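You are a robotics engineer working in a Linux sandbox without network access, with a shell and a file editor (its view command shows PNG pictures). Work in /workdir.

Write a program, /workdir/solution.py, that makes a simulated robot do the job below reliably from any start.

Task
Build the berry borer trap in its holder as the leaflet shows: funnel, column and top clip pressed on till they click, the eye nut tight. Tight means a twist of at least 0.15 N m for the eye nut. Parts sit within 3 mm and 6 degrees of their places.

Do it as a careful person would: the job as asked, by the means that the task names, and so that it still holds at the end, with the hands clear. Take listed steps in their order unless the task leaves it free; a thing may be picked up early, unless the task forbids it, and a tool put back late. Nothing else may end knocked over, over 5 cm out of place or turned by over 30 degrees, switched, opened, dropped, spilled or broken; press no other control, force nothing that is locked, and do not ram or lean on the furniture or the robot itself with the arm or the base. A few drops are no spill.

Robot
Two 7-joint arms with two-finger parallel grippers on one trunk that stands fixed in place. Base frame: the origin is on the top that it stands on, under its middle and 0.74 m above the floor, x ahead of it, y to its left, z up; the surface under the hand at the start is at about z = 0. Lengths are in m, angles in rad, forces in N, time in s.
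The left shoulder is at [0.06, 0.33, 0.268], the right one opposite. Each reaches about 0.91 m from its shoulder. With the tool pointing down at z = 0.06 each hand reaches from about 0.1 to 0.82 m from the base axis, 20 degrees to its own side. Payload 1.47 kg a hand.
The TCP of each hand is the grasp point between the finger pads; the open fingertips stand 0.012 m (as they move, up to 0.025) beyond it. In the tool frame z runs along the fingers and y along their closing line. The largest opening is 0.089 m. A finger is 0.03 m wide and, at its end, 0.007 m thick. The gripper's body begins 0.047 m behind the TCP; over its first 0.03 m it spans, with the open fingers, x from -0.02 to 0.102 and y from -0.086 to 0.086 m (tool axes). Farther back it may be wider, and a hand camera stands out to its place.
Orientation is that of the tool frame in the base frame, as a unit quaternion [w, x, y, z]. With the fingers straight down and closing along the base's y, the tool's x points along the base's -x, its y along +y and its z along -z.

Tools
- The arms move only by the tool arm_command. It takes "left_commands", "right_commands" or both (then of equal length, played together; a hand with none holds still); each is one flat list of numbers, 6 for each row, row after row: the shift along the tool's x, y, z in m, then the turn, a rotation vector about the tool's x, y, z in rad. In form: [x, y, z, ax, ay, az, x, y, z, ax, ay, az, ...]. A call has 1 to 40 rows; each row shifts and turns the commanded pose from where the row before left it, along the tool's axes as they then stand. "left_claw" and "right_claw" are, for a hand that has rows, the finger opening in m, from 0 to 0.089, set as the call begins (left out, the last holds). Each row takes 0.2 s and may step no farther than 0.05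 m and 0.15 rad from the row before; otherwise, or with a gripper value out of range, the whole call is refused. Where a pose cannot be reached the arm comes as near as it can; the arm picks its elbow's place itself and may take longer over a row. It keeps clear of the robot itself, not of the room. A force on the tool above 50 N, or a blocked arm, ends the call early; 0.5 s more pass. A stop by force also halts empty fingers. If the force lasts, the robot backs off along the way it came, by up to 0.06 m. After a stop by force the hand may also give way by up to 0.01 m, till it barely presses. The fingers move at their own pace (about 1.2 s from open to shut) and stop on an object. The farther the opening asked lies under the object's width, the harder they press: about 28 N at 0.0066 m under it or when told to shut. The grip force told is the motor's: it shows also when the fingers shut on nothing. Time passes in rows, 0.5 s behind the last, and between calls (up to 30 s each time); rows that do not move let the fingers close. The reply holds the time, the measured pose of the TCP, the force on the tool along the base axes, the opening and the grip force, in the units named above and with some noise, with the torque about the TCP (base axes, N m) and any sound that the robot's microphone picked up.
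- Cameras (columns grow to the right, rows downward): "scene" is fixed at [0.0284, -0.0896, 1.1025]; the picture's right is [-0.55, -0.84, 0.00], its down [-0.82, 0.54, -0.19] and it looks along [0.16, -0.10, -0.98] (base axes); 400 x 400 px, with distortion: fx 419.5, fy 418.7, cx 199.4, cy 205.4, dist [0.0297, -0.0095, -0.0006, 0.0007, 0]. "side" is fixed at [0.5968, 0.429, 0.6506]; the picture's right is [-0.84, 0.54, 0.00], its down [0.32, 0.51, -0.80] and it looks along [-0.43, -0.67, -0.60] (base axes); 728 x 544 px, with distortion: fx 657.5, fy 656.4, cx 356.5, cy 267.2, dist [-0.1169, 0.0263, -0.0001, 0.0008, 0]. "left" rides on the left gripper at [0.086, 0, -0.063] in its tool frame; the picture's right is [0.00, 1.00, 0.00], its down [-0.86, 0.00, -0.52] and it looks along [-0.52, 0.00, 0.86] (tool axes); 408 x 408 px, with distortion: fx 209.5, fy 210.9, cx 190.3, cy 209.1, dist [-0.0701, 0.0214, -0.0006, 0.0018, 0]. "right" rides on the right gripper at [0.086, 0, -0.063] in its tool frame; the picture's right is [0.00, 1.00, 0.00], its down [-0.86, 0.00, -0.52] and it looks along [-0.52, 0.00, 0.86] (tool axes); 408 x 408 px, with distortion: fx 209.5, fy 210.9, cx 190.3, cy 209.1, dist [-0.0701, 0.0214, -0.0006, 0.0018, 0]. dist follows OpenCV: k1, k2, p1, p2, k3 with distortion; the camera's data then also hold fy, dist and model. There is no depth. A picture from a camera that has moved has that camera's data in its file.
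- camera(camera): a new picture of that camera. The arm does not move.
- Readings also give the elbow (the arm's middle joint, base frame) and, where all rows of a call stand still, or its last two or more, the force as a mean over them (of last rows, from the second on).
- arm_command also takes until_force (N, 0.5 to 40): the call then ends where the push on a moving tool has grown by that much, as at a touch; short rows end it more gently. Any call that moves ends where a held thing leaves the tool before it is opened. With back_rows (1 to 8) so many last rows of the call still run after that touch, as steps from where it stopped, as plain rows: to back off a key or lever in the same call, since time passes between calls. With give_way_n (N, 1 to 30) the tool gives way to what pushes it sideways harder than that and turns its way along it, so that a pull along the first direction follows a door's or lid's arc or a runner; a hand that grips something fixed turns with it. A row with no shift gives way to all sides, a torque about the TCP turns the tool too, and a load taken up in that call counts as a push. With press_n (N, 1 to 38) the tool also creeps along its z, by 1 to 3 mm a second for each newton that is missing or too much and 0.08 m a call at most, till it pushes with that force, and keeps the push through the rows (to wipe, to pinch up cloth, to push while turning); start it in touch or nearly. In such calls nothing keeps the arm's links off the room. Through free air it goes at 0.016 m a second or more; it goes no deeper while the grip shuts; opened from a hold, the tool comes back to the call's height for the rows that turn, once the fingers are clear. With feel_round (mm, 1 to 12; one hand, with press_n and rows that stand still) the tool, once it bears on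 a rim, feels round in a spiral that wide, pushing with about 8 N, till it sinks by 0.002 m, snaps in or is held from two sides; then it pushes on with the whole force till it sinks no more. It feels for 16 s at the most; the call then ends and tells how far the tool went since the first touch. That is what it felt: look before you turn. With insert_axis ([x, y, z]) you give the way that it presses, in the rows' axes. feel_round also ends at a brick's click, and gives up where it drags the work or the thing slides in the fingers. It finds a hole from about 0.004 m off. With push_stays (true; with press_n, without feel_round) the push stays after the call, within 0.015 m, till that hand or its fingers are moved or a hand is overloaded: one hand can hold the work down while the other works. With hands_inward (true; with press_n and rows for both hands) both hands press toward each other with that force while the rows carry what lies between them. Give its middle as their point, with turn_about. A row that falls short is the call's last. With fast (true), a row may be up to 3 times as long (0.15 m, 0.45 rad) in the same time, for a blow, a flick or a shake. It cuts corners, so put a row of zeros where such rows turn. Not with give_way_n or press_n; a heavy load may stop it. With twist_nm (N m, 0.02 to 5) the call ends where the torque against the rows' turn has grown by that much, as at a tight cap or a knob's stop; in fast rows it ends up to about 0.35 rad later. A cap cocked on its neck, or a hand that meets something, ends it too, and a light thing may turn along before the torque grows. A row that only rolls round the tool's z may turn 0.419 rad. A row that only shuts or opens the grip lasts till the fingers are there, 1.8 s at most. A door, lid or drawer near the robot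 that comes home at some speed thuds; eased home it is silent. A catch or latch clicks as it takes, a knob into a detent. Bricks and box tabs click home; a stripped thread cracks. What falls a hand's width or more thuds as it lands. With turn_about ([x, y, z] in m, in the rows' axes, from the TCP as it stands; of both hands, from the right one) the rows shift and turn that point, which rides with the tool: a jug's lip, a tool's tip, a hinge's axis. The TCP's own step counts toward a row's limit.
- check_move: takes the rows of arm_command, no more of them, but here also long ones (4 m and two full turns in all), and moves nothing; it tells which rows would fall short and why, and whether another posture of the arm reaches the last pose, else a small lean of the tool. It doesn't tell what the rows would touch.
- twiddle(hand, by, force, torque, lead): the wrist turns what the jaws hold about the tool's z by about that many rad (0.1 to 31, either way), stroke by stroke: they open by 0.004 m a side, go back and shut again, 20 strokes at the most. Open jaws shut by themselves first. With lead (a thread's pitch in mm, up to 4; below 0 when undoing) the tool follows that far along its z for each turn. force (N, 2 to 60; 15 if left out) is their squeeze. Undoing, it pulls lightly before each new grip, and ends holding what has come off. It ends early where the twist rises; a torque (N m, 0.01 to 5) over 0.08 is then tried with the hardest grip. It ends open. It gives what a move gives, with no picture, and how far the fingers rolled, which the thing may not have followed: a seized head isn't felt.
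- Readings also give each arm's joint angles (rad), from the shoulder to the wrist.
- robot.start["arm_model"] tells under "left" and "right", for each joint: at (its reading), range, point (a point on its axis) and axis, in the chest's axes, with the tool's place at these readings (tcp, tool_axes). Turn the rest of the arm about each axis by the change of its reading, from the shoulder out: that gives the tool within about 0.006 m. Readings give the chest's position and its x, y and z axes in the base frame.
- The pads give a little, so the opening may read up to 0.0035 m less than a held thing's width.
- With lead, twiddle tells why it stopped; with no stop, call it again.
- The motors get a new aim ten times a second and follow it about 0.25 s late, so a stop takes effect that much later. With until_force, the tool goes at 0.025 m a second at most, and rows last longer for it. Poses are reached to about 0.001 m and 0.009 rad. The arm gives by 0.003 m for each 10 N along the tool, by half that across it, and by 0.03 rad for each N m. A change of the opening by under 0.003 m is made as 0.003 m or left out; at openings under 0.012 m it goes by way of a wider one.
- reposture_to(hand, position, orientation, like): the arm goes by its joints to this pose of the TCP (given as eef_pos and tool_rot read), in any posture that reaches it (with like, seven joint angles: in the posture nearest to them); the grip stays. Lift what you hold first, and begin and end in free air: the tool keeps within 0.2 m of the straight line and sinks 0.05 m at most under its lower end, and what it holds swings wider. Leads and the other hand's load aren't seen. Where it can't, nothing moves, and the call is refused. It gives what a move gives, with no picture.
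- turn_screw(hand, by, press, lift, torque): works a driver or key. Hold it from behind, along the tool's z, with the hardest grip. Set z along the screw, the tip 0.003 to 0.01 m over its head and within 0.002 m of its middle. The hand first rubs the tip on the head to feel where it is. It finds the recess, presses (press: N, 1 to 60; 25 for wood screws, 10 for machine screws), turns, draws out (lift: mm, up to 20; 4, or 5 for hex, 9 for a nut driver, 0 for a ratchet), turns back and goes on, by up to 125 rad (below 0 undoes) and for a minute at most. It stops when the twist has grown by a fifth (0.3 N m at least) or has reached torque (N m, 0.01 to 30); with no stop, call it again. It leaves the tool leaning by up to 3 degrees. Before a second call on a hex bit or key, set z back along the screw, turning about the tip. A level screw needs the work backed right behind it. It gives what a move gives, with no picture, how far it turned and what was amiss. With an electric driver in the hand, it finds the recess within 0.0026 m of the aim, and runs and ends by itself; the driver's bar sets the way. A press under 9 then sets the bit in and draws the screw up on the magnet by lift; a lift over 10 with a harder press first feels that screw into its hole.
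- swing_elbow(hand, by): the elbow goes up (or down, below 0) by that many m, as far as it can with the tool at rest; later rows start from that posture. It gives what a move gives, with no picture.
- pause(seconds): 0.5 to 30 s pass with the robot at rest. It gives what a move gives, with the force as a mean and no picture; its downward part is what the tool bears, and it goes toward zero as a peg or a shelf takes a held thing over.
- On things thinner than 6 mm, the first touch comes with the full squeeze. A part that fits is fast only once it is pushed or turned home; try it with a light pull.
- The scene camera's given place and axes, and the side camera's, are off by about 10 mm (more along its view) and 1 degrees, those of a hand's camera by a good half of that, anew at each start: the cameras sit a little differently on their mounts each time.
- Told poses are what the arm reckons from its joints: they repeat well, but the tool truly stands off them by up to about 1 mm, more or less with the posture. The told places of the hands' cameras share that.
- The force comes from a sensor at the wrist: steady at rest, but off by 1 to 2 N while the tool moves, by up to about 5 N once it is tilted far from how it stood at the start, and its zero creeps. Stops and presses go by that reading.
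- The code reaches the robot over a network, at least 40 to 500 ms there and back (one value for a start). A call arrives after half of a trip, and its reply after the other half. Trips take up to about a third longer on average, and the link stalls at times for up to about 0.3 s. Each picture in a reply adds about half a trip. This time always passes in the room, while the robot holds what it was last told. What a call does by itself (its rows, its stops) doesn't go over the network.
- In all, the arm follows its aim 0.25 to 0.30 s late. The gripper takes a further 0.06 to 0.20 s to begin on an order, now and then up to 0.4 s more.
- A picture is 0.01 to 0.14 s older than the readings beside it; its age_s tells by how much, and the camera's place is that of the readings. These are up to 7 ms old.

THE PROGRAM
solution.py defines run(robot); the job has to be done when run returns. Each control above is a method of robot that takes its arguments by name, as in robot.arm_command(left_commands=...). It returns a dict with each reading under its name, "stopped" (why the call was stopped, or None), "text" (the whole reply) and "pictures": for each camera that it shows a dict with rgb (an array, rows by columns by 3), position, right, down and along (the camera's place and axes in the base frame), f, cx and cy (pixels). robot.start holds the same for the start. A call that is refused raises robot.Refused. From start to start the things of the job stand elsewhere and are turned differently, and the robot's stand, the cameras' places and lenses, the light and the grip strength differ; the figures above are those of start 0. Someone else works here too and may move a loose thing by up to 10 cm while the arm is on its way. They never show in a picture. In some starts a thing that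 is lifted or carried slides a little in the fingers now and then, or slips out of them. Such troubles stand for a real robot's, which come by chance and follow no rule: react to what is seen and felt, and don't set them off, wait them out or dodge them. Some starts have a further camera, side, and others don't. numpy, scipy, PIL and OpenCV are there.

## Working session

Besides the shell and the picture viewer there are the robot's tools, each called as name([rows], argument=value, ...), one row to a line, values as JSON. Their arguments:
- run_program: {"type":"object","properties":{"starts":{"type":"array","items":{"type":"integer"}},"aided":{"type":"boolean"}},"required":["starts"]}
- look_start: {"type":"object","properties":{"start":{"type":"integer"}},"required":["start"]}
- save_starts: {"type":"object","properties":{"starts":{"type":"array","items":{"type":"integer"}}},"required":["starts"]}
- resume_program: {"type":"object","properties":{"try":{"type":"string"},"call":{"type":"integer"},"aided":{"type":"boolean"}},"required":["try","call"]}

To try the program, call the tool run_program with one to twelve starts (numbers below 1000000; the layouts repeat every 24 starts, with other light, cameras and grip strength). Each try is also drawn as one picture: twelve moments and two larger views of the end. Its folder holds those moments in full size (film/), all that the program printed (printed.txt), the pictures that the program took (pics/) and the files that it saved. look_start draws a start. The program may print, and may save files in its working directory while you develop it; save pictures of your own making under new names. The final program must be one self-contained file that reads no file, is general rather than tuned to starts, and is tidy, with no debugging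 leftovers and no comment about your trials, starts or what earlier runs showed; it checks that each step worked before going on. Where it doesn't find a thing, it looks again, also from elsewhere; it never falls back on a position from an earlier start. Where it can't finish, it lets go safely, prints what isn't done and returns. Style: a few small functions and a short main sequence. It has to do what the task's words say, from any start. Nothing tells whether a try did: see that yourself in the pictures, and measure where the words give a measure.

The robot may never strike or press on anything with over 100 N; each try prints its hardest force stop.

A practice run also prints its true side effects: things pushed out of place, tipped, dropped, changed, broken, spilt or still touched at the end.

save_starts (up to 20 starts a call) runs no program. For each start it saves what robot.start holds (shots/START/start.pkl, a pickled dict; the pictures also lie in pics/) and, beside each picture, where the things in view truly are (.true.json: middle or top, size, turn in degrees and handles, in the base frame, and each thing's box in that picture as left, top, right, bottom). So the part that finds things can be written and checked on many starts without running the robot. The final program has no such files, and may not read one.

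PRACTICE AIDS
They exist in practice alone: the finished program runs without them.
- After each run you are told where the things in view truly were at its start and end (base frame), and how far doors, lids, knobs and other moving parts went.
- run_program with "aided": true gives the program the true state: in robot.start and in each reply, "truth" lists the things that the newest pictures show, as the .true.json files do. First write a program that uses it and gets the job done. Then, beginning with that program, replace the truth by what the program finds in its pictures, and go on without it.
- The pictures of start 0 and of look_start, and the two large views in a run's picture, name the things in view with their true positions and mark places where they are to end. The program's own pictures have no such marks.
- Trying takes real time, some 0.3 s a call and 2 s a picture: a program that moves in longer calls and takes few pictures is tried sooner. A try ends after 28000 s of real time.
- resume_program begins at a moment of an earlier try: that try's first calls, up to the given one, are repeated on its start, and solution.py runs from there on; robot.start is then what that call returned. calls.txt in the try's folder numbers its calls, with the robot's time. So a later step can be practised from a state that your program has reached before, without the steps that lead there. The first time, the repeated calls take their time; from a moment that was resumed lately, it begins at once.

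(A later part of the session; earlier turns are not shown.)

```bash
cd /workdir && cat src/g_job.py
```

```text
# ---------------------------------------------------------------- the leaflet's steps

@dataclass(eq=False)
class Step:
    """A part's seat. Heights are in mm."""
    kind: Kind
    on: Kind  # the part that bears it
    place: np.ndarray  # its pose in that part's frame
    entry: float  # how far above its seat it first meets the trap
    drop: float = 0.0  # how far above its seat it is let go
    press: tuple = ()  # for a part that clicks: the height and the opening at which the fingertips press on it

    def seats(self, trap):
        """All poses in which the part sits alike."""
        bearer = next(thing for thing in trap if thing.kind is self.on)
        return bearer.pose @ self.place @ spins(12 if self.kind is NUT else self.kind.symmetry)

    def seat(self, trap, part):
        seats = self.seats(trap)
        return seats[gap(seats, part.pose)[1].argmin()]

    def offset(self, trap, part):
        """How far a part is from its seat: sideways and upward, in mm."""
        x, y, z = (inv(self.seats(trap)[0]) @ part.pose)[:3, 3] / MM
        return np.hypot(x, y), z


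STEPS = [Step(JAR, HOLDER, shift(z=8 * MM), 25),
         Step(STRAINER, JAR, shift(z=4 * MM), 58),
         Step(FUNNEL, JAR, shift(z=52 * MM), 10, press=(68.2, 0)),
         Step(COLUMN, FUNNEL, shift(z=50 * MM), 18.2, press=(85, 10)),
         *[Step(VANE, COLUMN, turn @ shift(x=37.15 * MM), 73) for turn in spins(4)],
         Step(VIAL, COLUMN, shift(z=47 * MM), 38, drop=10),
         Step(CLIP, COLUMN, shift(z=73 * MM), 12, press=(33, 10)),
         Step(ROOF, CLIP, shift(z=14 * MM), 43),
         Step(NUT, CLIP, shift(z=45 * MM), 12)]

BACK, LIFT, HOVER = 0.07, 0.08, 0.04
PECKS = np.array([(0, 0), (0, 0), (1, 0), (-1, 0), (0, 1), (0, -1), (1.3, 1.3), (-1.3, -1.3), (1.3, -1.3), (-1.3, 1.3)]) * 0.7 * MM


# ---------------------------------------------------------------- choosing grips

def tilt_cost(tools):
    return 0.5 * lean_of(tools, -Z) ** 2


def open_hands(grips):
    return hand_balls(grips["width"] + AJAR)


def variants(kind, grips):
    """The grips, once for each turn in which the part looks alike."""
    grips = np.repeat(grips, kind.symmetry)
    grips["tool"] = np.tile(spins(kind.symmetry), (len(grips) // kind.symmetry, 1, 1)) @ grips["tool"]
    return grips


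def picking_ways(part, grips):
    goals = part.pose @ grips["tool"]
    return np.stack([goals @ shift(z=-BACK), goals, shift(z=LIFT) @ goals], 1)


def setting_ways(cell, step, tools):
    """For tool poses in the part's frame and each seat, the way down to it and off, and the cost of the tool's tilt."""
    goals = (shift(z=step.drop * MM) @ step.seats(cell.trap) @ tools[:, None]).reshape(-1, 4, 4)
    above = shift(z=(step.entry - step.drop) * MM + HOVER) @ goals
    return np.stack([above, goals, goals @ shift(z=-0.05)], 1), tilt_cost(goals)


def setting_costs(cell, arm, step, part, hints, count):
    """For each of a part's grips, the cost of setting it with an arm; those with low hints are tried first."""
    grips = part.kind.grips
    ways, costs = setting_ways(cell, step, grips["tool"])
    seats = len(ways) // len(grips)
    totals = arm.reach(ways, np.repeat(open_hands(grips), seats, 0), cell.obstacles(part),
                       costs + np.repeat(grips["cost"] + hints, seats), count=count)[1]
    return totals.reshape(-1, seats).min(1) - hints


def takers(kind, costs, givers):
    """The grips that set a part best, and their costs for each of the giver's hands: infinite where hands would meet."""
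    best = np.argsort(costs)[:96 // kind.symmetry]
    grips = kind.grips[best]
    grips["cost"] = costs[best]
    grips = variants(kind, grips)
    hands = carried(grips["tool"], open_hands(grips))
    room = np.array([room_between(hands, giver) for giver in givers])
    return grips, grips["cost"] + np.where(room > MM, 0.004 / np.maximum(room, MM), np.inf)


def plan_pick(cell, step, part):
    """The arm that is to pick a part, and grips by which it can be set, if need be by way of the other hand."""
    kind, plans = part.kind, []
    grips = variants(kind, kind.grips)
    ways = picking_ways(part, grips)
    hints = np.minimum(tilt_cost(ways[:, 1]).reshape(-1, kind.symmetry).min(1), 2)
    for count, handed in ((80, False), (400, True)):
        setting = {arm: setting_costs(cell, arm, step, part, hints, count) if step else kind.grips["cost"]
                   for arm in cell.arms}
        for arm in cell.arms:
            onward = setting[arm]
            if handed:
                givers = carried(kind.grips["tool"], open_hands(kind.grips))
                onward = np.minimum(onward, 2 + kind.grips["cost"] + takers(kind, setting[arm.other], givers)[1].min(1))
            grips["cost"] = tilt_cost(ways[:, 1]) + np.repeat(onward, kind.symmetry)
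            totals = arm.reach(ways, open_hands(grips), cell.obstacles(part), grips["cost"], count=count)[1]
            plans.append((totals.min(), arm, grips[totals < totals.min() + 1]))
        cost, arm, best = min(plans, key=lambda plan: plan[0])
        if cost < (np.inf if handed else 4):
            return arm, best
    raise Trouble(f"no hand can get at the {part.name}")


def meeting_places(cell, giver, grips):
    """Ways for the giver's hand where the other can take its load by one of some grips, and their costs."""
    taker, part = giver.other, giver.load
    poses = np.tile(np.eye(4), (6000, 1, 1))
    poses[:, :3, :3] = Rotation.from_quat(cell.random.normal(size=(len(poses), 4))).as_matrix()
    places = poses[:, :3, 3] = cell.random.uniform((0.22, -0.3, 0.14), (0.5, 0.3, 0.26), (len(poses), 3))
    grips = cell.random.choice(grips, len(poses))
    giving, taking = poses @ inv(giver.hold), poses @ grips["tool"]
    costs = grips["cost"] + 20 * np.maximum(0.18 - np.linalg.norm((places - cell.trap[0].middle)[:, :2], axis=1), 0)
    for arm, tools in ((giver, giving), (taker, taking)):
        costs += 2 - 2 * (tools[:, :3, 2] * unit(places - arm.chain.points[1] - 0.15 * Z)).sum(1)
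    giving, taking = np.stack([giving, giving @ shift(z=-0.05)], 1), np.stack([taking @ shift(z=-BACK), taking], 1)
    takers_q, costs = taker.reach(taking, open_hands(grips), cell.obstacles(part), costs, count=150)
    givers_q, costs = giver.reach(giving, giver.tool_balls(), cell.obstacles(part), costs, count=150)
    good = np.isfinite(costs)
    links = [np.concatenate(arm.chain.links(q[good])[1:], 1) for arm, q in ((giver, givers_q), (taker, takers_q))]
    costs[good] += np.where(room_between(*links) > 0.02, 0, np.inf)
    return giving, costs


# ---------------------------------------------------------------- handling parts

def grasp(arm, part, grip):
    """Go in along the fingers and shut them on a part."""
    goal = part.pose @ grip["tool"]
    arm.move(goal @ shift(z=-0.8 * BACK))
    arm.touch(goal, 6, 5 * MM)
    if gap(goal, arm.tool)[0] < 3 * MM:
        arm.open(0)
        if abs(arm.reading("width") - grip["width"]) < 2 * MM:
            arm.load, arm.hold = part, inv(grip["tool"])
            return
        arm.open(grip["width"] + AJAR)
    arm.failures.append(goal)
    arm.glide(goal @ shift(z=-BACK))
    raise Trouble(f"the {arm.hand} hand got no hold of the {part.name}")


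def release(arm):
    arm.load = None
    arm.open(arm.reading("width") + AJAR)
    arm.move(arm.aim @ shift(z=-0.05))


def pick(cell, step, part):
    """Look at a part from close by, and lift it."""
    for _ in range(4):
        arm, grips = plan_pick(cell, step, part)
        ways = picking_ways(part, grips)
        best = arm.go_to_any(ways, grips["cost"], tool_balls=open_hands(grips))
        if best is None:
            arm.failures += list(ways[:, 0])
            continue
        arm.open(grips[best]["width"] + AJAR)
        if not cell.see_again(part, [arm.look()]):
            cell.lose(part)
        alike = variants(part.kind, grips[[best]])
        ways = picking_ways(part, alike)
        distances, angles = gap(ways[:, 0], arm.tool)
        best = angles.argmin()
        room = room_among(carried(ways[best, 1], open_hands(alike[best])), cell.obstacles(part))
        if distances[best] < 0.015 and angles[best] < 0.3 and room > -MM:
            grasp(arm, part, alike[best])
            arm.glide(shift(z=LIFT) @ arm.aim)
            return arm
    raise Trouble(f"the {part.name} could not be picked")


def hand_over(cell, step, giver):
    """Pass a part to the other hand, in a grip by which it can be set."""
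    taker, part = giver.other, giver.load

    def givers_hand():
        return carried(inv(giver.hold), hand_balls(giver.reading("width") + AJAR))

    setting = setting_costs(cell, taker, step, part, 0, 400)
    for _ in range(4):
        grips, (costs,) = takers(part.kind, setting, [givers_hand()])
        grips["cost"] = costs
        grips = grips[costs < costs.min() + 0.5]
        if not len(grips) or giver.go_to_any(*meeting_places(cell, giver, grips)) is None:
            continue
        links = np.concatenate(giver.chain.links(giver.posture[None])[1:], 1)[0]
        best = taker.go_to_any(picking_ways(part, grips)[:, :2], grips["cost"], links, open_hands(grips))
        if best is None:
            giver.failures.append(giver.tool)
            continue
        taker.open(grips[best]["width"] + AJAR)
        if not cell.see_load(giver, [taker.look(), giver.look()]):
            break
        if room_between(carried(grips[best]["tool"], open_hands(grips[best])), givers_hand()) > -MM:
            grasp(taker, part, grips[best])
            return release(giver)
    put_down(cell, giver)
    raise Trouble(f"the {part.name} could not be passed to the other hand")


def put_down(cell, arm):
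    """Lay a held part on a free place of the bench, between the robot and the leaflet."""
    part, kind = arm.load, arm.load.kind
    leaflet = next(thing for thing in cell.things if thing.kind is LEAFLET)
    corners = np.vstack([each.chain.base[0, :3] for each in cell.arms] + [apply(leaflet.pose, x * X) for x in (-0.3, 0.3)])
    spots = cell.random.dirichlet([0.7] * 4, 400) @ corners * [1, 1, 0]
    balls = np.c_[spots + 0.06 * Z, np.full(len(spots), kind.shape.radius)][:, None]
    room = np.minimum(room_among(balls, cell.obstacles(part)[1:], 0.07),
                      room_between(balls, np.vstack([each.chain.base for each in cell.arms])) - 0.08)
    far = np.abs(np.linalg.norm(spots - cell.trap[0].middle, axis=1) - 0.22)
    places, costs = zip(*[(pose(spot) @ turn @ rest @ like, 0.3 * min(i, 1)) for spot in spots[np.argsort(far - 10 * room)[:5]]
                          for turn in spins(8) for i, rest in enumerate(kind.rests) for like in spins(kind.symmetry)])
    goals = np.array(places) @ inv(arm.hold)
    ways = np.stack([shift(z=HOVER + kind.shape.radius) @ goals, goals, goals @ shift(z=-0.05)], 1)
    best = arm.go_to_any(ways, tilt_cost(goals) + costs, tool_balls=hand_balls(arm.reading("width") + AJAR))
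    arm.touch(shift(z=-0.02) @ goals[best] if best is not None else shift(z=-arm.aim[2, 3]) @ arm.aim, 3, 2.5 * MM)
    release(arm)
    if best is not None:
        part.pose = places[best]


def clear_holder(cell, parts):
    """Move aside the parts that the growing trap would put out of reach."""
    trap = cell.trap[:1]
    for step, part in zip(STEPS, parts):
        if np.linalg.norm(part.middle - trap[0].middle) < 0.17 and len(trap) > 2 and part.kind is not VANE:
            grips = variants(part.kind, part.kind.grips)
            ways, things = picking_ways(part, grips), cell.obstacles(*parts[:len(trap)]) + trap
            costs = tilt_cost(ways[:, 1]) + grips["cost"]
            if min(arm.reach(ways, open_hands(grips), things, costs)[1].min() for arm in cell.arms) > 2.5:
                persist(cell, part, lambda: put_down(cell, cell.carrier(part) or pick(cell, None, part)))
        trap.append(Thing(step.kind, step.seats(trap)[0]))


# ---------------------------------------------------------------- setting parts

def watch(cell, arm, step, shunned):
    """A picture from the other hand of where a part enters its seat."""
    seat = step.seats(cell.trap)[0]
    body = arm.body(None, hand_balls(arm.reading("width") + AJAR))
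    down = max(0.0, arm.load.pose[2, 3] - seat[2, 3])
    beside = np.vstack([body + [0, 0, -share * down, 0.004] for share in (0, 0.5, 1)])
    if arm.other.reading("width") < 0.08:
        arm.other.open(0.089)
    return cell.look_at(apply(seat, (step.entry + 10) * MM * Z), 0.19, 0.4, [shunned], [arm.other], beside)


def tool_over(cell, arm, step, height, aside=(0, 0)):
    """The tool pose that puts the load so many mm above its seat."""
    return step.seat(cell.trap, arm.load) @ shift(*aside, height * MM) @ inv(arm.hold)


def present(cell, step, part):
    """Bring a held part over its seat and measure it there from two sides; returns the arm that holds it."""
    for _ in range(4):
        arm = cell.carrier(part)
        ways, costs = setting_ways(cell, step, inv(arm.hold)[None])
        hand = hand_balls(arm.reading("width") + AJAR)
        if arm.go_to_any(ways, np.where(costs < 3, costs, np.inf), tool_balls=hand) is None:
            hand_over(cell, step, arm)
            continue
        views = [arm.look()] + watch(cell, arm, step, np.cross(Z, arm.tool[:3, 1]))
        if not cell.see_load(arm, views):
            views += watch(cell, arm, step, views[-1].eye - part.middle)
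            if not cell.see_load(arm, views):
                put_down(cell, arm)
                raise Trouble(f"the {part.name} does not show in the hand")
        goal = tool_over(cell, arm, step, step.drop)
        if gap(goal, arm.tool)[1] < 0.15 and room_among(carried(goal, hand), cell.obstacles(part)) > -MM:
            arm.move(tool_over(cell, arm, step, step.entry + 10))
            views = [arm.look(), arm.other.look()]
            if cell.see_load(arm, views + watch(cell, arm, step, views[-1].eye - part.middle)):
                return arm
            arm.move(shift(z=HOVER) @ arm.aim)
    raise Trouble(f"the {part.name} could not be brought over its seat")


def lower(cell, arm, step):
    """Lower a held part into its seat; where it catches, measure again and try a little to the sides."""
    part, height = arm.load, step.entry
    for aside in PECKS:
        arm.glide(tool_over(cell, arm, step, height + 3, aside), 5 * MM)
        arm.touch(tool_over(cell, arm, step, step.drop or -3, aside), 4)
        height = step.offset(cell.trap, part)[1]
        if height < step.drop + (9 if step.kind is NUT else 4 if step.press else 2):
            return
        arm.glide(tool_over(cell, arm, step, height + 3, aside), 5 * MM)
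        cell.see_load(arm, [arm.look(), arm.other.look()])
    arm.glide(tool_over(cell, arm, step, step.entry + 25), 5 * MM)
    raise Trouble(f"the {part.name} catches {height:.0f} mm above its seat")


def bring_a_hand(cell, ways, width):
    """Bring one of the hands, opened so far, to the beginning of one of some ways; returns the arm and the way."""
    for arm in sorted(cell.arms, key=lambda arm: gap(arm.tool, ways[0, 0])[0] + lean_of(arm.tool, -Z)):
        best = arm.go_to_any(ways, tool_balls=hand_balls(width))
        if best is not None:
            arm.open(width)
            return arm, ways[best]
    raise Trouble("no hand can get over the trap")


def press_home(cell, step, part):
    """Press on a part with the fingertips till it clicks."""
    height, width = np.array(step.press) * MM
    goals = part.pose @ spins(4) @ shift(z=height) @ DOWN @ shift(z=-tip_depth(width))
    arm, way = bring_a_hand(cell, np.stack([shift(z=z) @ goals for z in (0.025, 3 * MM)], 1), width)
    arm.touch(shift(z=-0.01) @ way[1], 4)
    cell.call("arm_command", **{f"{arm.hand}_commands": [0.0] * 6 * 12}, press_n=38)
    arm.move(shift(z=0.025) @ way[0])


def screw(cell, step, part):
    """Turn the nut down the stud by half turns till it is tight."""
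    raise Trouble("not yet")


def is_seated(cell, step, part, views):
    """Fit a part that was let go at its seat to the pictures; tells whether it sits there."""
    seat = part.pose = step.seat(cell.trap, part)
    fit(views, cell.trap, cell.trap_slacks(), cell.things)
    upright = pose(part.middle, seat[:3, :3]) @ spin(X, PI / 2)
    rating = search(part, views, cell.things, upright, 16 * MM, 0, (3 * MM, 1), trust=1.2)
    return rating > PLAUSIBLE and np.hypot(*step.offset(cell.trap, part)) < 2.5


def check_seat(cell, step, part):
    """Make sure that a part sits in its place, looking from more sides while it does not seem to."""
    views, middle = [arm.look() for arm in cell.arms], part.middle
    for looks in range(3):
        if looks:
            views += cell.look_at(middle, 0.19, 0.5, [views[-1].eye - middle])
        if is_seated(cell, step, part, views):
            return
    cell.lose(part)


def set_part(cell, step, part):
    if not cell.carrier(part) and np.hypot(*step.offset(cell.trap, part)) > 2.5:
        pick(cell, step, part)
    if cell.carrier(part):
        arm = present(cell, step, part)
        lower(cell, arm, step)
        release(arm)
    if step.press and not cell.heard("snap"):
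        press_home(cell, step, part)
    if step.kind is NUT:
        screw(cell, step, part)
    check_seat(cell, step, part)
    if step.press and not cell.heard("snap"):
        raise Trouble(f"the {part.name} did not click")
    part.pose = step.seat(cell.trap, part)
    cell.trap.append(part)


def persist(cell, part, work, seats=()):
    """Do some work with a part; after each trouble, draw the hands back, find the part if it is lost, and try again."""
    for _ in range(10):
        try:
            if part not in cell.things:
                slots = [slot for slot in cell.slots if all(gap(slot, thing.pose)[0] > 8 * MM for thing in cell.things)]
                cell.find(part, [], [*seats] + (slots if part.kind is VANE else []))
            return work()
        except Trouble as trouble:
            print(trouble)
            for arm in cell.arms:
                arm.back_off(part)
    raise Trouble(f"the {part.name} could not be handled")


def mount(cell, step, part):
    cell.sounds.clear()
    persist(cell, part, lambda: set_part(cell, step, part), step.seats(cell.trap)[:1])


def run(robot):
    cell = Cell(robot)
    try:
        found = cell.survey([FUNNEL, ROOF, JAR, COLUMN, CLIP, STRAINER, VIAL, NUT])
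        parts = sorted(found, key=lambda part: [step.kind for step in STEPS].index(part.kind))
        clear_holder(cell, parts)
        for step, part in zip(STEPS, parts):
            mount(cell, step, part)
    except Trouble as trouble:
        left = [step.kind.name for step in STEPS[max(len(cell.trap) - 1, 0):]]
        print(f"Stopped: {trouble}. Not done: {', '.join(left)}.")
    for arm in cell.arms:
        if arm.load:
            put_down(cell, arm)
        arm.retire()
```

```bash
cd /workdir && cat src/d_sight.py
```

```text
# ---------------------------------------------------------------- sight

class Slack:
    """How far some things, or a camera, may be off along and about the axes of a frame."""

    def __init__(self, metres, degrees, frame=None, things=()):
        self.spread = np.r_[np.broadcast_to(metres, 3), np.broadcast_to(degrees, 3) * DEG]
        self.frame, self.things = frame, things
        self.found = np.zeros(6)  # the correction so far, in units of the spread

    @property
    def pose(self):
        return pose(*(self.found * self.spread).reshape(2, 3))

    def correct(self, step):
        before = self.pose
        self.found = self.found + step
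        for thing in self.things:
            thing.pose = self.frame @ self.pose @ inv(self.frame @ before) @ thing.pose


def sample(image, pixels):
    """The image's values at some pixels, interpolated."""
    flat = pixels.reshape(-1, pixels.shape[-2], 2).astype(np.float32)
    values = cv2.remap(image, flat, None, cv2.INTER_LINEAR, borderMode=cv2.BORDER_REPLICATE)
    return values.reshape(pixels.shape[:-1] + image.shape[2:])


class View:
    """A picture, with the robot as it stood."""

    def __init__(self, picture, mount, robot_balls):
        self.image = cv2.GaussianBlur(picture["rgb"].astype(np.float32), (0, 0), 0.6)
        axes = Rotation.from_matrix(np.c_[picture["right"], picture["down"], picture["along"]])
        self.told, self.mount, self.drift = pose(picture["position"], axes.as_matrix()), mount, Slack(0.8 * MM, 0.15)
        self.lens = np.array([[picture["f"], 0, picture["cx"]], [0, picture["fy"], picture["cy"]], [0, 0, 1]])
        self.distortion = np.array(picture["dist"], float)
        grid = np.mgrid[1.5:self.image.shape[0]:4, 1.5:self.image.shape[1]:4][::-1].transpose(1, 2, 0)
        rays = cv2.undistortPoints(grid.reshape(-1, 1, 2), self.lens, self.distortion).reshape(grid.shape)
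        rays = unit(np.dstack([rays, np.ones(grid.shape[:2])])) @ self.pose[:3, :3].T
        centres = robot_balls[:, :3] - self.eye
        along = rays @ centres.T
        struck = (along > 0) & ((centres ** 2).sum(1) - along ** 2 < (robot_balls[:, 3] + MM) ** 2)
        self.robot_depth = np.where(struck, along, 9).min(-1)
        colours = self.colours(self.image[2::4, 2::4])
        bench = (rays[..., 2] < -0.4) & (self.robot_depth == 9) & (np.abs(colours - BENCH.colour[0]) < BENCH.colour[1]).all(-1)
        self.bench_colour = np.median(np.vstack([colours[bench], np.tile(BENCH.colour[0], (50, 1))]), 0)

    @property
    def pose(self):
        return self.told @ self.mount.pose @ self.drift.pose

    @property
    def eye(self):
        return self.pose[:3, 3]

    @staticmethod
    def colours(rgb):
        return np.log(rgb + 8) @ np.array([[1 / 3, 1, 0.5], [1 / 3, -1, 0.5], [1 / 3, 0, -1]], np.float32)

    def likeness(self, colour, pixels):
        """How much the picture has a colour at some pixels, from 0 to 1."""
        off = (self.colours(sample(self.image, pixels)) - self.bench_colour - colour[0]) / colour[1]
        return 1 / (1 + ((off ** 2).sum(-1) / 3) ** 3)

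    def project(self, points):
        """The pixels of some points, and whether the picture shows them unhidden by the robot."""
        local = apply(inv(self.pose), points)
        x, y = (local[..., i] / np.maximum(local[..., 2], MM) for i in (0, 1))
        k1, k2, p1, p2, k3 = self.distortion
        r = np.minimum(x * x + y * y, 3)
        gain = 1 + r * (k1 + r * (k2 + r * k3))
        u = (x * gain + 2 * p1 * x * y + p2 * (r + 2 * x * x)) * self.lens[0, 0] + self.lens[0, 2]
        v = (y * gain + 2 * p2 * x * y + p1 * (r + 2 * y * y)) * self.lens[1, 1] + self.lens[1, 2]
        shown = (local[..., 2] > 0.02) & (u > 2) & (v > 2) & (u < self.image.shape[1] - 3) & (v < self.image.shape[0] - 3)
        depth = self.robot_depth[(v * shown / 4).astype(int), (u * shown / 4).astype(int)]
        return np.stack([u, v], -1), shown & ((local ** 2).sum(-1) < depth ** 2)

    def shows(self, points, things):
        """Whether the picture shows some points, unhidden by the robot and by some things."""
        shown, eye = self.project(points)[1], self.eye
        rays = unit(points - eye)
        for thing in things:
            shape, frame = thing.kind.shape, inv(thing.pose)
            near = shown & (np.linalg.norm(np.cross(rays, thing.middle - eye), axis=1) < shape.radius)
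            if near.any():
                shown[near] = ~shape.hides(apply(frame, points[near]), apply(frame, eye), -0.1 * MM)
        return shown

    def outline(self, thing, others):
        """The points of a thing's outline that show, their pixels, and the outline's normals there."""
        points, along = thing.kind.shape.outline(apply(inv(thing.pose), self.eye))
        points, along = apply(thing.pose, points), along @ thing.pose[:3, :3].T
        shown = self.shows(points, [other for other in others if other is not thing])
        pixels = self.project(points[shown])[0]
        tangents = self.project(points[shown] + 0.1 * MM * along[shown])[0] - pixels
        return points[shown], pixels, unit(tangents[:, ::-1] * [1, -1] + 1e-12)

    @cached_property
    def edges(self):
        """For each pixel, how much it lies on an edge, as a vector at twice the angle of the edge's normal."""
        scale = np.linalg.norm(self.image, axis=2, keepdims=True) + 40
        gx, gy = (cv2.Scharr(self.image, -1, *order) / (32 * scale) for order in ((1, 0), (0, 1)))
        doubled = np.dstack([(gx * gx - gy * gy).sum(2), 2 * (gx * gy).sum(2)])
        strength = np.sqrt(np.linalg.norm(doubled, axis=2)) + 1e-6
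        return doubled / (strength * (cv2.dilate(strength, np.ones((3, 3))) + 0.02))[..., None]

    def nearest_edges(self, pixels, normals, reach):
        """How far along each normal the best edge lies, and how clear it is."""
        steps = np.arange(-reach - 1, reach + 1.01, 0.5)
        line = pixels[:, None] + steps[:, None] * normals[:, None]
        profile = sum(sample(self.image, line + k * normals[:, None, ::-1] * [1, -1]) for k in (-1, 0, 1)) / 3
        slope = np.linalg.norm(profile[:, 2:] - profile[:, :-2], axis=-1)
        before, here, after = slope[:, :-2], slope[:, 1:-1], slope[:, 2:]
        contrast = (here >= before) * (here > after) * here / (np.linalg.norm(profile[:, 2:-2], axis=-1) + 40)
        offsets = steps[2:-2] + 0.25 * (before - after) / np.minimum(before - 2 * here + after, -1e-6)
        best = np.arange(len(pixels)), (np.sqrt(contrast) * np.exp(-(steps[2:-2] / reach) ** 2)).argmax(1)
        return np.clip(offsets[best], -reach, reach), np.minimum(contrast[best] / 0.1, 1) ** 2


def fit(views, things, slacks, others, reaches=(4, 2.5, 1.5, 1.5)):
    """Correct the slacks, and each view's drift, till the things' outlines lie on the pictures' edges."""
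    slacks = list(slacks) + [view.drift for view in views]
    for reach in reaches:
        blocks = []
        for view, thing in itertools.product(views, things):
            points, pixels, normals = view.outline(thing, others)
            if len(points) < 5:
                continue
            moved = view.project(points + 0.01 * MM * np.eye(3)[:, None])[0]
            gradient = ((moved - pixels) * normals).sum(-1).T / (0.01 * MM)
            rows = np.zeros((len(points), len(slacks), 6))
            for i, slack in enumerate(slacks):
                if thing in slack.things or slack in (view.mount, view.drift):
                    frame, sense = (slack.frame, 1) if slack.things else (view.pose, -1)
                    levers = np.stack([gradient, np.cross(points - frame[:3, 3], gradient)], 1) @ frame[:3, :3]
                    rows[:, i] = sense * levers.reshape(-1, 6) * slack.spread
            blocks.append((rows.reshape(len(points), -1), *view.nearest_edges(pixels, normals, reach)))
        if not blocks:
            return
        rows, offsets, clarity = map(np.concatenate, zip(*blocks))
        found, step = np.concatenate([slack.found for slack in slacks]), np.zeros(rows.shape[1])
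        for scale in np.array([2, 1, 1, 1]) * max(0.5, reach / 4):
            weighted = rows.T * (clarity / (1 + ((offsets - rows @ step) / scale) ** 2) ** 2 / (3 * scale) ** 2)
            step = np.linalg.solve(weighted @ rows + np.eye(len(step)), weighted @ offsets - found)
        for slack, part in zip(slacks, step.reshape(-1, 6)):
            slack.correct(part)


def agreement(thing, views, others, shifts=np.zeros((1, 3)), blurs=None):
    """How well a thing's outline and colour agree with the pictures, from 0 to 1, for each of some shifts."""
    sums, counts = np.zeros((2, len(shifts))), np.zeros((2, 1))
    for i, view in enumerate(views):
        points, _, normals = view.outline(thing, others)
        filling = apply(thing.pose, thing.kind.shape.filling)
        filling = filling[view.shows(filling, [other for other in others if other is not thing])]
        if len(points) > 4 and len(filling):
            (x, y), stride = normals.T, len(points) // 120 + 1 if blurs else 1
            edges = sample(blurs[i] if blurs else view.edges, view.project(points[::stride] + shifts[:, None])[0])
            sums[0] += stride * (edges * np.c_[x * x - y * y, 2 * x * y][::stride]).sum((1, 2))
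            sums[1] += view.likeness(thing.kind.colour, view.project(filling + shifts[:, None])[0]).sum(1)
            counts += [[len(points)], [len(filling)]]
    outline, colour = sums / (counts + [[50], [3]])
    return outline * (0.25 + 0.75 * np.minimum(colour / 0.6, 1))


def search(thing, views, others, frame, span, turn, loose, trust=1.0):
    """Try a thing's poses across a frame's x-y plane and about its z axis, fit the best; returns its agreement.

    Its present pose is preferred by the factor trust.
    """
    start, step = thing.pose, max(span / 5, 2 * MM)
    offsets = np.arange(-round(span / step), round(span / step) + 1) * step
    shifts = np.array(list(itertools.product(offsets, offsets))) @ frame[:3, :2].T
    angles = np.linspace(-turn, turn, 2 * int(np.ceil(turn / max(2 * step / thing.kind.shape.radius, 0.07))) + 1)
    turned = [frame @ spin(Z, angle) @ inv(frame) @ start for angle in angles]
    widths = [step * view.lens[0, 0] / np.linalg.norm(thing.middle - view.eye) for view in views]
    blurs = [cv2.GaussianBlur(view.edges, (0, 0), 0.6 * width) for view, width in zip(views, widths)]
    scores = np.array([agreement(Thing(thing.kind, T), views, [o for o in others if o is not thing], shifts, blurs)
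                       for T in turned]).reshape(len(angles), len(offsets), len(offsets))
    scores[scores < ndimage.maximum_filter(scores, 3)] = 0
    peaks = [best for best in np.argsort(-scores, axis=None)[:4] if scores.flat[best] > 0.6 * scores.max() > 0]
    results, reach, drifts = [], round(1.5 + np.median(widths)), [view.drift.found for view in views]
    for thing.pose in [start] + [pose(shifts[best % len(shifts)]) @ turned[best // len(shifts)] for best in peaks]:
        fit(views, [thing], [Slack(*loose, pose(thing.middle, frame[:3, :3]), [thing])], others, (reach, reach, 2.5, 1.5))
        results.append((agreement(thing, views, others)[0] * (1 if results else trust), thing.pose))
        for view, drift in zip(views, drifts):
            view.drift.found = drift
    rating, thing.pose = max(results, key=lambda result: result[0])
    return rating


def likely_spots(kind, rest, views, others):
    """The places on the bench where the pictures best show a patch of a kind's colour and size."""
    step, height = max(4 * MM, kind.shape.radius / 10), apply(rest, kind.shape.filling)[:, 2].mean()
    grid = np.mgrid[-0.17:1.05:step, -0.9:0.6:step]
    points = np.dstack([*grid, np.full(grid[0].shape, height)])
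    votes, counts = np.zeros((2, *grid[0].shape))
    for view in views:
        covered = np.zeros(view.image.shape[:2], np.uint8)
        for other in others:
            for solid in (other.kind.bulk if other.kind.berth else other.kind.shape).solids:
                corners = apply(other.pose, solid.reshape(-1, 3))
                if apply(inv(view.pose), corners)[:, 2].min() > 0.02:
                    cv2.fillConvexPoly(covered, cv2.convexHull(view.project(corners)[0].round().astype(np.int32)), 1)
        pixels, shown = view.project(points)
        shown &= sample(cv2.dilate(covered, None), pixels) == 0
        weight = shown / ((points - view.eye) ** 2).sum(-1)
        votes += weight * view.likeness(kind.colour, pixels)
        counts += weight
    votes /= counts + 2
    size = kind.shape.radius / step
    patches = ndimage.gaussian_filter(votes, 0.3 * size) - ndimage.gaussian_filter(votes, size)
    patches[patches < ndimage.maximum_filter(patches, int(size) + 2)] = 0
    best = np.argsort(-patches, axis=None)[:6]
    return points.reshape(-1, 3)[best[patches.flat[best] > 0.02]] * [1, 1, 0]


ON_BENCH = (0.02, 0.02, 0.3 * MM), (0.3, 0.3, 20)
IN_HAND = (0.01, 0.01, 1.5 * MM), (1, 1, 15)  # z along the closing line
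SURE, PLAUSIBLE = 0.33, 0.17  # agreements


def best_views(thing, views, others):
    """The nearest of the views that show much of a thing."""
    filling, others = apply(thing.pose, thing.kind.shape.filling), [other for other in others if other is not thing]
    showing = [view for view in views if view.shows(filling, others).mean() > 0.3]
    return sorted(showing, key=lambda view: np.linalg.norm(view.eye - thing.middle))[:4 + int(20 * thing.kind.shape.radius)]


def find_on_bench(kind, views, others, rests):
    """The thing of a kind that agrees best with the pictures, and its agreement."""
    results = [(0.0, None)]
    for rest in rests:
        for spot in likely_spots(kind, rest, views, others):
            thing = Thing(kind, pose(spot) @ rest)
            turn = PI / kind.symmetry if lean_of(rest) % PI < 0.01 else PI
            span = 0.005 + 0.45 * kind.shape.radius
            near = best_views(thing, views, others)
            results.append((search(thing, near, others, pose(spot), span, turn, ON_BENCH) if near else 0, thing))
            if results[-1][0] > SURE:
                return results[-1]
    return max(results, key=lambda result: result[0])
```

```bash
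cd /workdir && cat src/f_cell.py; cat dev/harness.py; cat build.sh; cat tmp/ed.py tmp/mockall.sh tmp/t1.py
```

```text
# ---------------------------------------------------------------- the work cell

class Cell:
    """The robot and what is known of its surroundings."""

    def __init__(self, robot):
        self.robot, self.state, self.sounds = robot, dict(robot.start), []
        self.random = np.random.default_rng(0)
        self.arms = [Arm(self, "left"), Arm(self, "right")]
        self.room = [Thing(BENCH, np.eye(4)), Thing(CLUTTER, np.eye(4))]
        self.things = [Thing(MAST, np.eye(4))]  # all whose place is known
        self.trap = []  # the holder and the parts that are set
        self.slots = []  # the vanes' places in the rack

    def call(self, control, **arguments):
        reply = getattr(self.robot, control)(**arguments)
        self.state.update(reply)
        self.sounds += [line for line in reply["text"].splitlines() if line.startswith("heard")]
        return reply

    def heard(self, sound):
        return any(sound in line for line in self.sounds)

    def obstacles(self, *but):
        return self.room + [thing for thing in self.things if thing not in but]

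    def carrier(self, part):
        return next((arm for arm in self.arms if arm.load is part), None)

    def lose(self, part):
        for arm in self.arms:
            if arm.load is part:
                arm.load = None
        self.things.remove(part)
        raise Trouble(f"the {part.name} is not where it was")

    def look_at(self, target, distance, elevation, shunned=(), arms=None, beside=None):
        """A new picture of a point, if one can be had: from about so far and high, across the shunned directions."""
        choices = np.array(list(itertools.product(np.arange(16) * PI / 8, elevation + np.array([0, -0.22, 0.22]),
                                                  distance * np.array([1, 1.25, 1.55]), np.arange(4) * PI / 2)))
        cameras = np.array([pose(target) @ spin(Z, azimuth) @ spin(X, PI / 2 + high) @ shift(z=-far) @ spin(Z, roll)
                            @ spin(X, -0.15) for azimuth, high, far, roll in choices])
        ways, sights = (cameras @ inv(CAMERA))[:, None], cameras[:, :3, 3] - target
        lines = np.dstack([target + np.linspace(0.4, 1, 10)[:, None] * sights[:, None], np.full((len(ways), 10), 0.015)])
        costs = (2 * np.abs(choices[:, 1] - elevation) + 2 * (choices[:, 2] / distance - 1)
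                 + sum(2 * (unit(sights[:, :2]) @ unit(direction[:2] + 1e-9)) ** 2 for direction in shunned)
                 + 4 * (room_among(lines, [thing for thing in self.things if thing not in self.trap]) < 0)
                 + (0 if beside is None else 4 * (room_between(lines, beside) < 0)))
        plans = []
        for arm in arms or self.arms:
            own = costs + 0.5 * (1 - ways[:, 0, :3, 2] @ unit(target - arm.chain.points[1] - 0.3 * Z))
            plans.append((0 if arms else arm.reach(ways, arm.tool_balls(), self.obstacles(), own)[1].min(), arm, own))
        for _, arm, own in sorted(plans, key=lambda plan: plan[0]):
            if arm.go_to_any(ways, own, beside) is not None:
                return [arm.look()]
        return []

    def find(self, thing, views, places=()):
        """Find a thing at given places or on the bench: in some pictures, else in more and more new ones."""
        last = thing.middle * [1, 1, 0]
        spots = [np.array([x, y, 0]) for x in (0.08, 0.36, 0.64) for y in (-0.6, -0.3, 0, 0.25)]
        targets = [last] * 3 + sorted(spots, key=lambda spot: np.linalg.norm(spot - last))
        for looks in range(len(targets)):
            results = [(0.0, None)]
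            for there in (Thing(thing.kind, place) for place in places):
                near = best_views(there, views, self.things)
                results.append((search(there, near, self.things, there.pose, 4 * MM, 0, ON_BENCH) if near else 0, there))
            if max(rating for rating, _ in results) < SURE:
                results.append(find_on_bench(thing.kind, views, self.things, thing.kind.rests[:None if looks else 1]))
            rating, found = max(results, key=lambda result: result[0])
            likely = rating > max(0.26 - 0.01 * looks, PLAUSIBLE)
            if likely and len(best_views(found, views, self.things)) > 1:
                thing.pose = found.pose
                self.things.append(thing)
                return thing
            target = found.middle if likely else targets.pop(0)
            views += self.look_at(target, 0.32, 1.1, [view.eye - target for view in views[-2:]])
        raise Trouble(f"the {thing.name} is nowhere to be seen")

    def panorama(self):
        for arm in self.arms:
            arm.glide(shift(z=0.4 - arm.tool[2, 3]) @ arm.aim)
        views = []
        for roll, arm in itertools.product(spins(4), self.arms):
            station = shift(0.32, 0.62 * arm.chain.points[0, 1], 0.4) @ spin(Z, 0.3) @ roll @ DOWN
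            arm.go_to_any(station[None, None], beside=arm.other.body())
            views.append(arm.look())
        return views

    def calibrate(self, views, things, reaches):
        """Fit things on the bench and the cameras' mounts together."""
        slacks = [Slack(*ON_BENCH, pose(thing.middle), [thing]) for thing in things]
        fit(views, things, slacks + [arm.mount for arm in self.arms], self.things, reaches)

    def survey(self, kinds):
        """Find the holder, the leaflet and the wall behind it, calibrate the cameras, and find the parts."""
        views, middle = self.panorama(), shift(0.35, -0.15)
        leaflet, holder = (self.find(Thing(kind, middle), views) for kind in (LEAFLET, HOLDER))
        back = leaflet.pose[:3, 1]
        depth = max([leaflet.middle @ back + 0.13] + [arm.chain.points[0] @ back + 0.17 for arm in self.arms])
        self.room[1:] = Thing(WALL, pose(depth * back, leaflet.pose[:3, :3])), Thing(CLUTTER, shift(-0.3, 0, -0.19))
        self.trap = [holder]
        for arm in sorted(self.arms * 2, key=self.arms.index):
            views += self.look_at(holder.middle, 0.2, 1.0, [view.eye - holder.middle for view in views[-1:]], [arm])
        self.calibrate(views, [holder], (14, 10, 7, 4, 2.5, 1.5))
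        row = self.find(Thing(ROW, middle), views)
        self.things.remove(row)
        self.slots = [row.pose @ slot for slot in SLOTS]
        vanes = [Thing(VANE, slot) for slot in self.slots]
        racks = [Thing(RACK, row.pose @ shift(y=y * MM)) for y in (-18, 18)]
        self.things += vanes + [max(racks, key=lambda rack: agreement(rack, views, self.things + vanes)[0])]
        parts = [self.find(Thing(kind, middle), views) for kind in kinds]
        self.calibrate(views, [holder] + parts, (2.5, 1.5, 1.5))
        self.room.pop()
        return parts + vanes

    def see_again(self, part, views):
        """Fit a loose part to close pictures; tells whether it is there."""
        turn = PI if 0.2 < lean_of(part.pose) < PI - 0.2 else PI / max(part.kind.symmetry, 4)
        return search(part, views, self.things, pose(part.middle), 10 * MM, turn, ON_BENCH) > PLAUSIBLE

    def trap_slacks(self):
        """The jar has play in the holder, and each part may sit a little off with all that it bears."""
        return [Slack(*((0.6 * MM, (0.5, 0.5, 1.5)) if thing.kind is JAR else (0.3 * MM, 0.2)), thing.pose,
                      self.trap[i:] if thing.kind in (JAR, FUNNEL, COLUMN, CLIP) else [thing])
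                for i, thing in enumerate(self.trap) if i]

    def see_load(self, arm, views):
        """Measure where a held part is against the trap, wherever it has slid; tells whether it was seen."""
        part = arm.load
        frame = pose(part.middle, (arm.tool @ spin(X, PI / 2))[:3, :3])
        fit(views, self.trap, self.trap_slacks(), self.things)
        if search(part, views, self.things, frame, 22 * MM, 0.7, IN_HAND) > PLAUSIBLE:
            fit(views, self.trap + [part], self.trap_slacks() + [Slack(*IN_HAND, frame, [part])], self.things)
            arm.hold = inv(arm.tool) @ part.pose
            return True
        part.pose = arm.tool @ arm.hold
        return False


# ================================================================ dev harness (not in the final program)
import json, pickle, time, os, sys, traceback, glob
np.set_printoptions(precision=4, suppress=True, linewidth=200)
KIND_OF = {v.name: v for v in list(globals().values()) if isinstance(v, Kind)}
DEV = dict(resume=None, stop=None, n=0, parts=[], cases=0, after=None, t0=time.process_time())
_trace = None
def log(*a):
    global _trace
    if _trace is None: _trace = open('trace.txt', 'w')
    print(*a, file=_trace, flush=True)
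def stack_names():
    return '>'.join(f.name for f in traceback.extract_stack()[:-2] if f.name in globals() or f.name in dir(Arm) + dir(Cell))
class Tap:
    def __init__(s, robot): s.robot, s.start, s.Refused = robot, robot.start, robot.Refused
    def __getattr__(s, name):
        f = getattr(s.robot, name)
        def g(**k):
            who = stack_names().split('mount>')[-1].split('survey>')[-1].replace('>go_to_any>travel','>go').replace('>glide','').replace('persist>', '').replace('set_part>', '').replace('>go_by_joints', '').replace('>call', '').replace('>steer', '').replace('>find_way>go_by_joints', '')
            hand = k.get('hand') or k.get('camera') or ('left' if 'left_commands' in k else 'right')
            opts = {a: (np.round(b, 4).tolist() if not isinstance(b, str) else b) for a, b in k.items() if a not in ('hand', 'camera', 'position', 'orientation', 'like') and 'commands' not in a}
            rows = np.reshape(k.get(hand + '_commands', []), (-1, 6))
            if len(rows) > 1 or rows.any(): opts['rows'] = f"{len(rows)}:{(rows.sum(0)[:3] * 1000).round(1).tolist()}{(rows.sum(0)[3:] / DEG).round(1).tolist()}"
            cpu = time.process_time() - DEV.get('cpu', 0); last = DEV.get('last', s.start)
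            leg = dict(hand=hand, left=last['left_joint angles'], right=last['right_joint angles'], like=k.get('like'), w=(last['left_width'], last['right_width']))
            try: r = f(**k)
            except s.robot.Refused as e:
                if name == 'reposture_to': print(json.dumps(dict(leg, refused=str(e))), file=open('legs.txt', 'a'))
                log('   REFUSED', name, hand, who, str(e)[:160]); raise
            finally: DEV['cpu'] = time.process_time()
            if name == 'reposture_to': print(json.dumps(dict(leg, dt=r['clock'] - last['clock'] - min(cpu, 30), got=r[hand + '_joint angles'])), file=open('legs.txt', 'a'))
            if name != 'camera': DEV['last'] = r
            DEV['n'] += 1
            extra = ''
            if name != 'camera':
                extra = f"t{r['clock']:.0f} p{(np.array(r[hand + '_eef_pos']) * 1000).round(1).tolist()} w{r[hand + '_width'] * 1000:.1f} F{r[hand + '_force']}" + (f" T{r[hand + '_wrist_torque']}" if 'twist_nm' in k or name == 'twiddle' else '')
                notes = [l for l in r['text'].splitlines() if not l.startswith(('left_', 'right_', 'chest', 'clock', 'truth')) and 'joints allow' not in l]
                extra += ' ' + ' | '.join(notes).replace("the force on the tool changed by as much as was asked; the commanded pose now lies on the row's line, as far along as the tool got",'FORCE')[:260]
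            log(DEV['n'], name[:6], hand[0].upper(), who, opts or '', extra)
            return r
        return g
_view_init = View.__init__
def _init(self, picture, mount, robot_balls):
    _view_init(self, picture, mount, robot_balls)
    self.raw = dict({k: v for k, v in picture.items() if k != 'rgb'}, png=cv2.imencode('.png', picture['rgb'])[1], balls=robot_balls, n=DEV['n'])
View.__init__ = _init
def snapshot(cell, extra=()):
    every = list({id(t): t for t in cell.things + cell.room + cell.trap + DEV['parts'] + list(extra)}.values())
    ix = lambda ts: [every.index(t) for t in ts]
    return dict(every=[(t.name, t.pose.copy()) for t in every], things=ix(cell.things), room=ix(cell.room), trap=ix(cell.trap), parts=ix(DEV['parts']), extra=ix(extra),
                slots=cell.slots, state={k: v for k, v in cell.state.items() if k != 'pictures'}, n=DEV['n'],
                arms=[dict(mount=a.mount.found.copy(), load=every.index(a.load) if a.load else None, hold=a.hold, aim=a.aim, failures=list(a.failures)) for a in cell.arms])
def restore(cell, s):
    every = [Thing(KIND_OF[n], T.copy()) for n, T in s['every']]
    cell.things, cell.room, cell.trap, DEV['parts'], extra = ([every[i] for i in s[k]] for k in ('things', 'room', 'trap', 'parts', 'extra'))
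    cell.slots = s['slots']
    for a, d in zip(cell.arms, s['arms']):
        a.mount.found, a.load, a.hold, a.aim, a.failures = d['mount'].copy(), None if d['load'] is None else every[d['load']], d['hold'], d['aim'], d['failures']
    return extra
def pack(cell, views): return [dict(v.raw, arm=[a.mount for a in cell.arms].index(v.mount), drift=v.drift.found.copy()) for v in views]
def case(kind, cell, part, views, call, **more):
    d = dict(kind=kind, before=snapshot(cell, [part]), views=pack(cell, views), who=stack_names(), **more)
    before, t = part.pose.copy(), time.process_time()
    DEV['ratings'] = []
    result = call()
    d.update(after=snapshot(cell, [part]), result=result, drifts=[v.drift.found.copy() for v in views], ratings=DEV['ratings'])
    DEV['cases'] += 1
    pickle.dump(d, open(f"case{DEV['cases']:03d}.pkl", 'wb'))
    D = inv(before) @ part.pose
    log(f"   CASE {DEV['cases']} {kind} {part.name}: {result} ratings {np.round(DEV['ratings'], 2).tolist()} moved {((part.middle - apply(before, part.kind.shape.middle)) * 1000).round(1).tolist()} turned {(turn_of(D) / DEG).round(1).tolist()} cpu {time.process_time() - t:.1f}")
    return result
_search = search
def search(*a, **k):
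    r = _search(*a, **k); DEV.setdefault('ratings', []).append(r); return r
_see_again, _see_load, _is_seated, _survey, _mount, _run, _find = Cell.see_again, Cell.see_load, is_seated, Cell.survey, mount, run, Cell.find
Cell.see_again = lambda cell, part, views: case('again', cell, part, views, lambda: _see_again(cell, part, views))
Cell.see_load = lambda cell, arm, views: case('load', cell, arm.load, views, lambda: _see_load(cell, arm, views))
def is_seated(cell, step, part, views): return case('seated', cell, part, views, lambda: _is_seated(cell, step, part, views), step=DEV['step'])
def _dev_find(cell, thing, views, places=()):
    DEV['ratings'] = []; n = len(views)
    try: return _find(cell, thing, views, places)
    finally:
        DEV['views'] = views
        log(f"   FOUND {thing.name} at {(thing.middle * 1000).round().tolist()} lean {lean_of(thing.pose) / DEG:.0f} best {max(DEV['ratings'], default=0):.2f} of {len(DEV['ratings'])} new views {len(views) - n}")
        if len(views) > n:
            DEV['cases'] += 1
            pickle.dump(dict(kind='find', before=snapshot(cell, [thing]), after=snapshot(cell, [thing]), views=pack(cell, views), drifts=[v.drift.found.copy() for v in views], places=places, result=None, ratings=[], who=''), open(f"case{DEV['cases']:03d}.pkl", 'wb'))
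Cell.find = _dev_find
def _dev_survey(cell, kinds):
    if DEV['resume']:
        restore(cell, DEV['snap']); DEV['parts'].sort(key=lambda p: cell.trap.index(p) if p in cell.trap else 99)
    else:
        DEV['parts'] = _survey(cell, kinds)
        pickle.dump(dict(kind='survey', before=snapshot(cell, cell.trap), after=snapshot(cell, cell.trap), views=pack(cell, DEV['views']), drifts=[v.drift.found.copy() for v in DEV['views']], result=None, ratings=[], who=''), open('case000.pkl', 'wb'))
        log('   MOUNTS', [(a.mount.found * a.mount.spread * [1e3, 1e3, 1e3, 57, 57, 57]).round(1).tolist() for a in cell.arms])
    return DEV['parts']
Cell.survey = _dev_survey
class Halt(BaseException): pass
ALL_STEPS = list(STEPS)
def mount(cell, step, part):
    i = DEV['step'] = ALL_STEPS.index(step)
    if DEV['resume'] and i < DEV['resume'][1]: return
    DEV['cell'] = cell
    pickle.dump(snapshot(cell), open(f'snap{i:02d}.pkl', 'wb'))
    log(f"== STEP {i} {step.kind.name} after call {DEV['n']} clock {cell.state['clock']:.0f} cpu {time.process_time() - DEV['t0']:.0f}")
    if DEV['stop'] == i:
        if DEV['after']: DEV['after'](cell, step, part)
        raise Halt
    return _mount(cell, step, part)
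_print = print
def print(*a, **k):
    _print(*a, **k)
    if 'file' not in k: log('!!', *a)
def run(robot):
    tap = Tap(robot)
    if DEV['resume']:
        folder, i = DEV['resume']
        DEV['snap'] = pickle.load(open(glob.glob(f'/workdir/runs/{folder}*/snap{i:02d}.pkl')[0], 'rb'))
        tap.start = dict(DEV['snap']['state'], **robot.start); DEV['n'] = DEV['snap']['n']; DEV['step'] = i
        if i: globals()['clear_holder'] = lambda *a: None
    try: _run(tap)
    except Halt: pass
    except Exception:
        log(traceback.format_exc()); raise
    finally:
        log(f"== END calls {DEV['n']} cpu {time.process_time() - DEV['t0']:.0f}")
        if 'cell' in DEV: pickle.dump(snapshot(DEV['cell']), open('snapend.pkl', 'wb'))
#!/bin/bash
# usage: build.sh [final | "python lines" [extra files]]
cd /workdir; cat src/[a-y]_*.py > solution.py
if [ "$1" != final ]; then cat dev/harness.py >> solution.py; for f in "${@:2}"; do cat $f >> solution.py; done; echo "$1" >> solution.py; fi
python3 -c "import solution" && wc -l solution.py; rm -rf __pycache__
def sub(p,a,b):
    s=open(p).read(); assert s.count(a)==1,(p,a,s.count(a)); open(p,'w').write(s.replace(a,b))
def between_(p,a,b,new):
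    s=open(p).read(); assert s.count(a)==1,(p,a,s.count(a)); i=s.index(a); j=s.index(b,i+1) if b else len(s); open(p,'w').write(s[:i]+new+s[j:])
A,B,C,D,E,F,G=['/workdir/src/'+f for f in 'a_poses.py b_shapes.py c_things.py d_sight.py e_arms.py f_cell.py g_job.py'.split()]
cd /workdir; export OMP_NUM_THREADS=1 OPENBLAS_NUM_THREADS=1; rm -f /tmp/fails/*
python3 tmp/t1.py ${1:-0 1 2 3 52 5 6 7 8 9 10 11} > /tmp/m1.txt 2>&1 &
python3 tmp/t1.py ${2:-12 13 14 15 16 17 18 19 20 21 22 23} > /tmp/m2.txt 2>&1; wait
cat /tmp/m1.txt /tmp/m2.txt | uniq -c | sed 's/^ *1 //' | cut -c1-420
exec(open('/workdir/tmp/base2.py').read()); exec(open('/workdir/dev/mock.py').read())
def screw(*a): pass
if __name__=='__main__':
  for n in sys.argv[1:]: mock_run(int(n))
```

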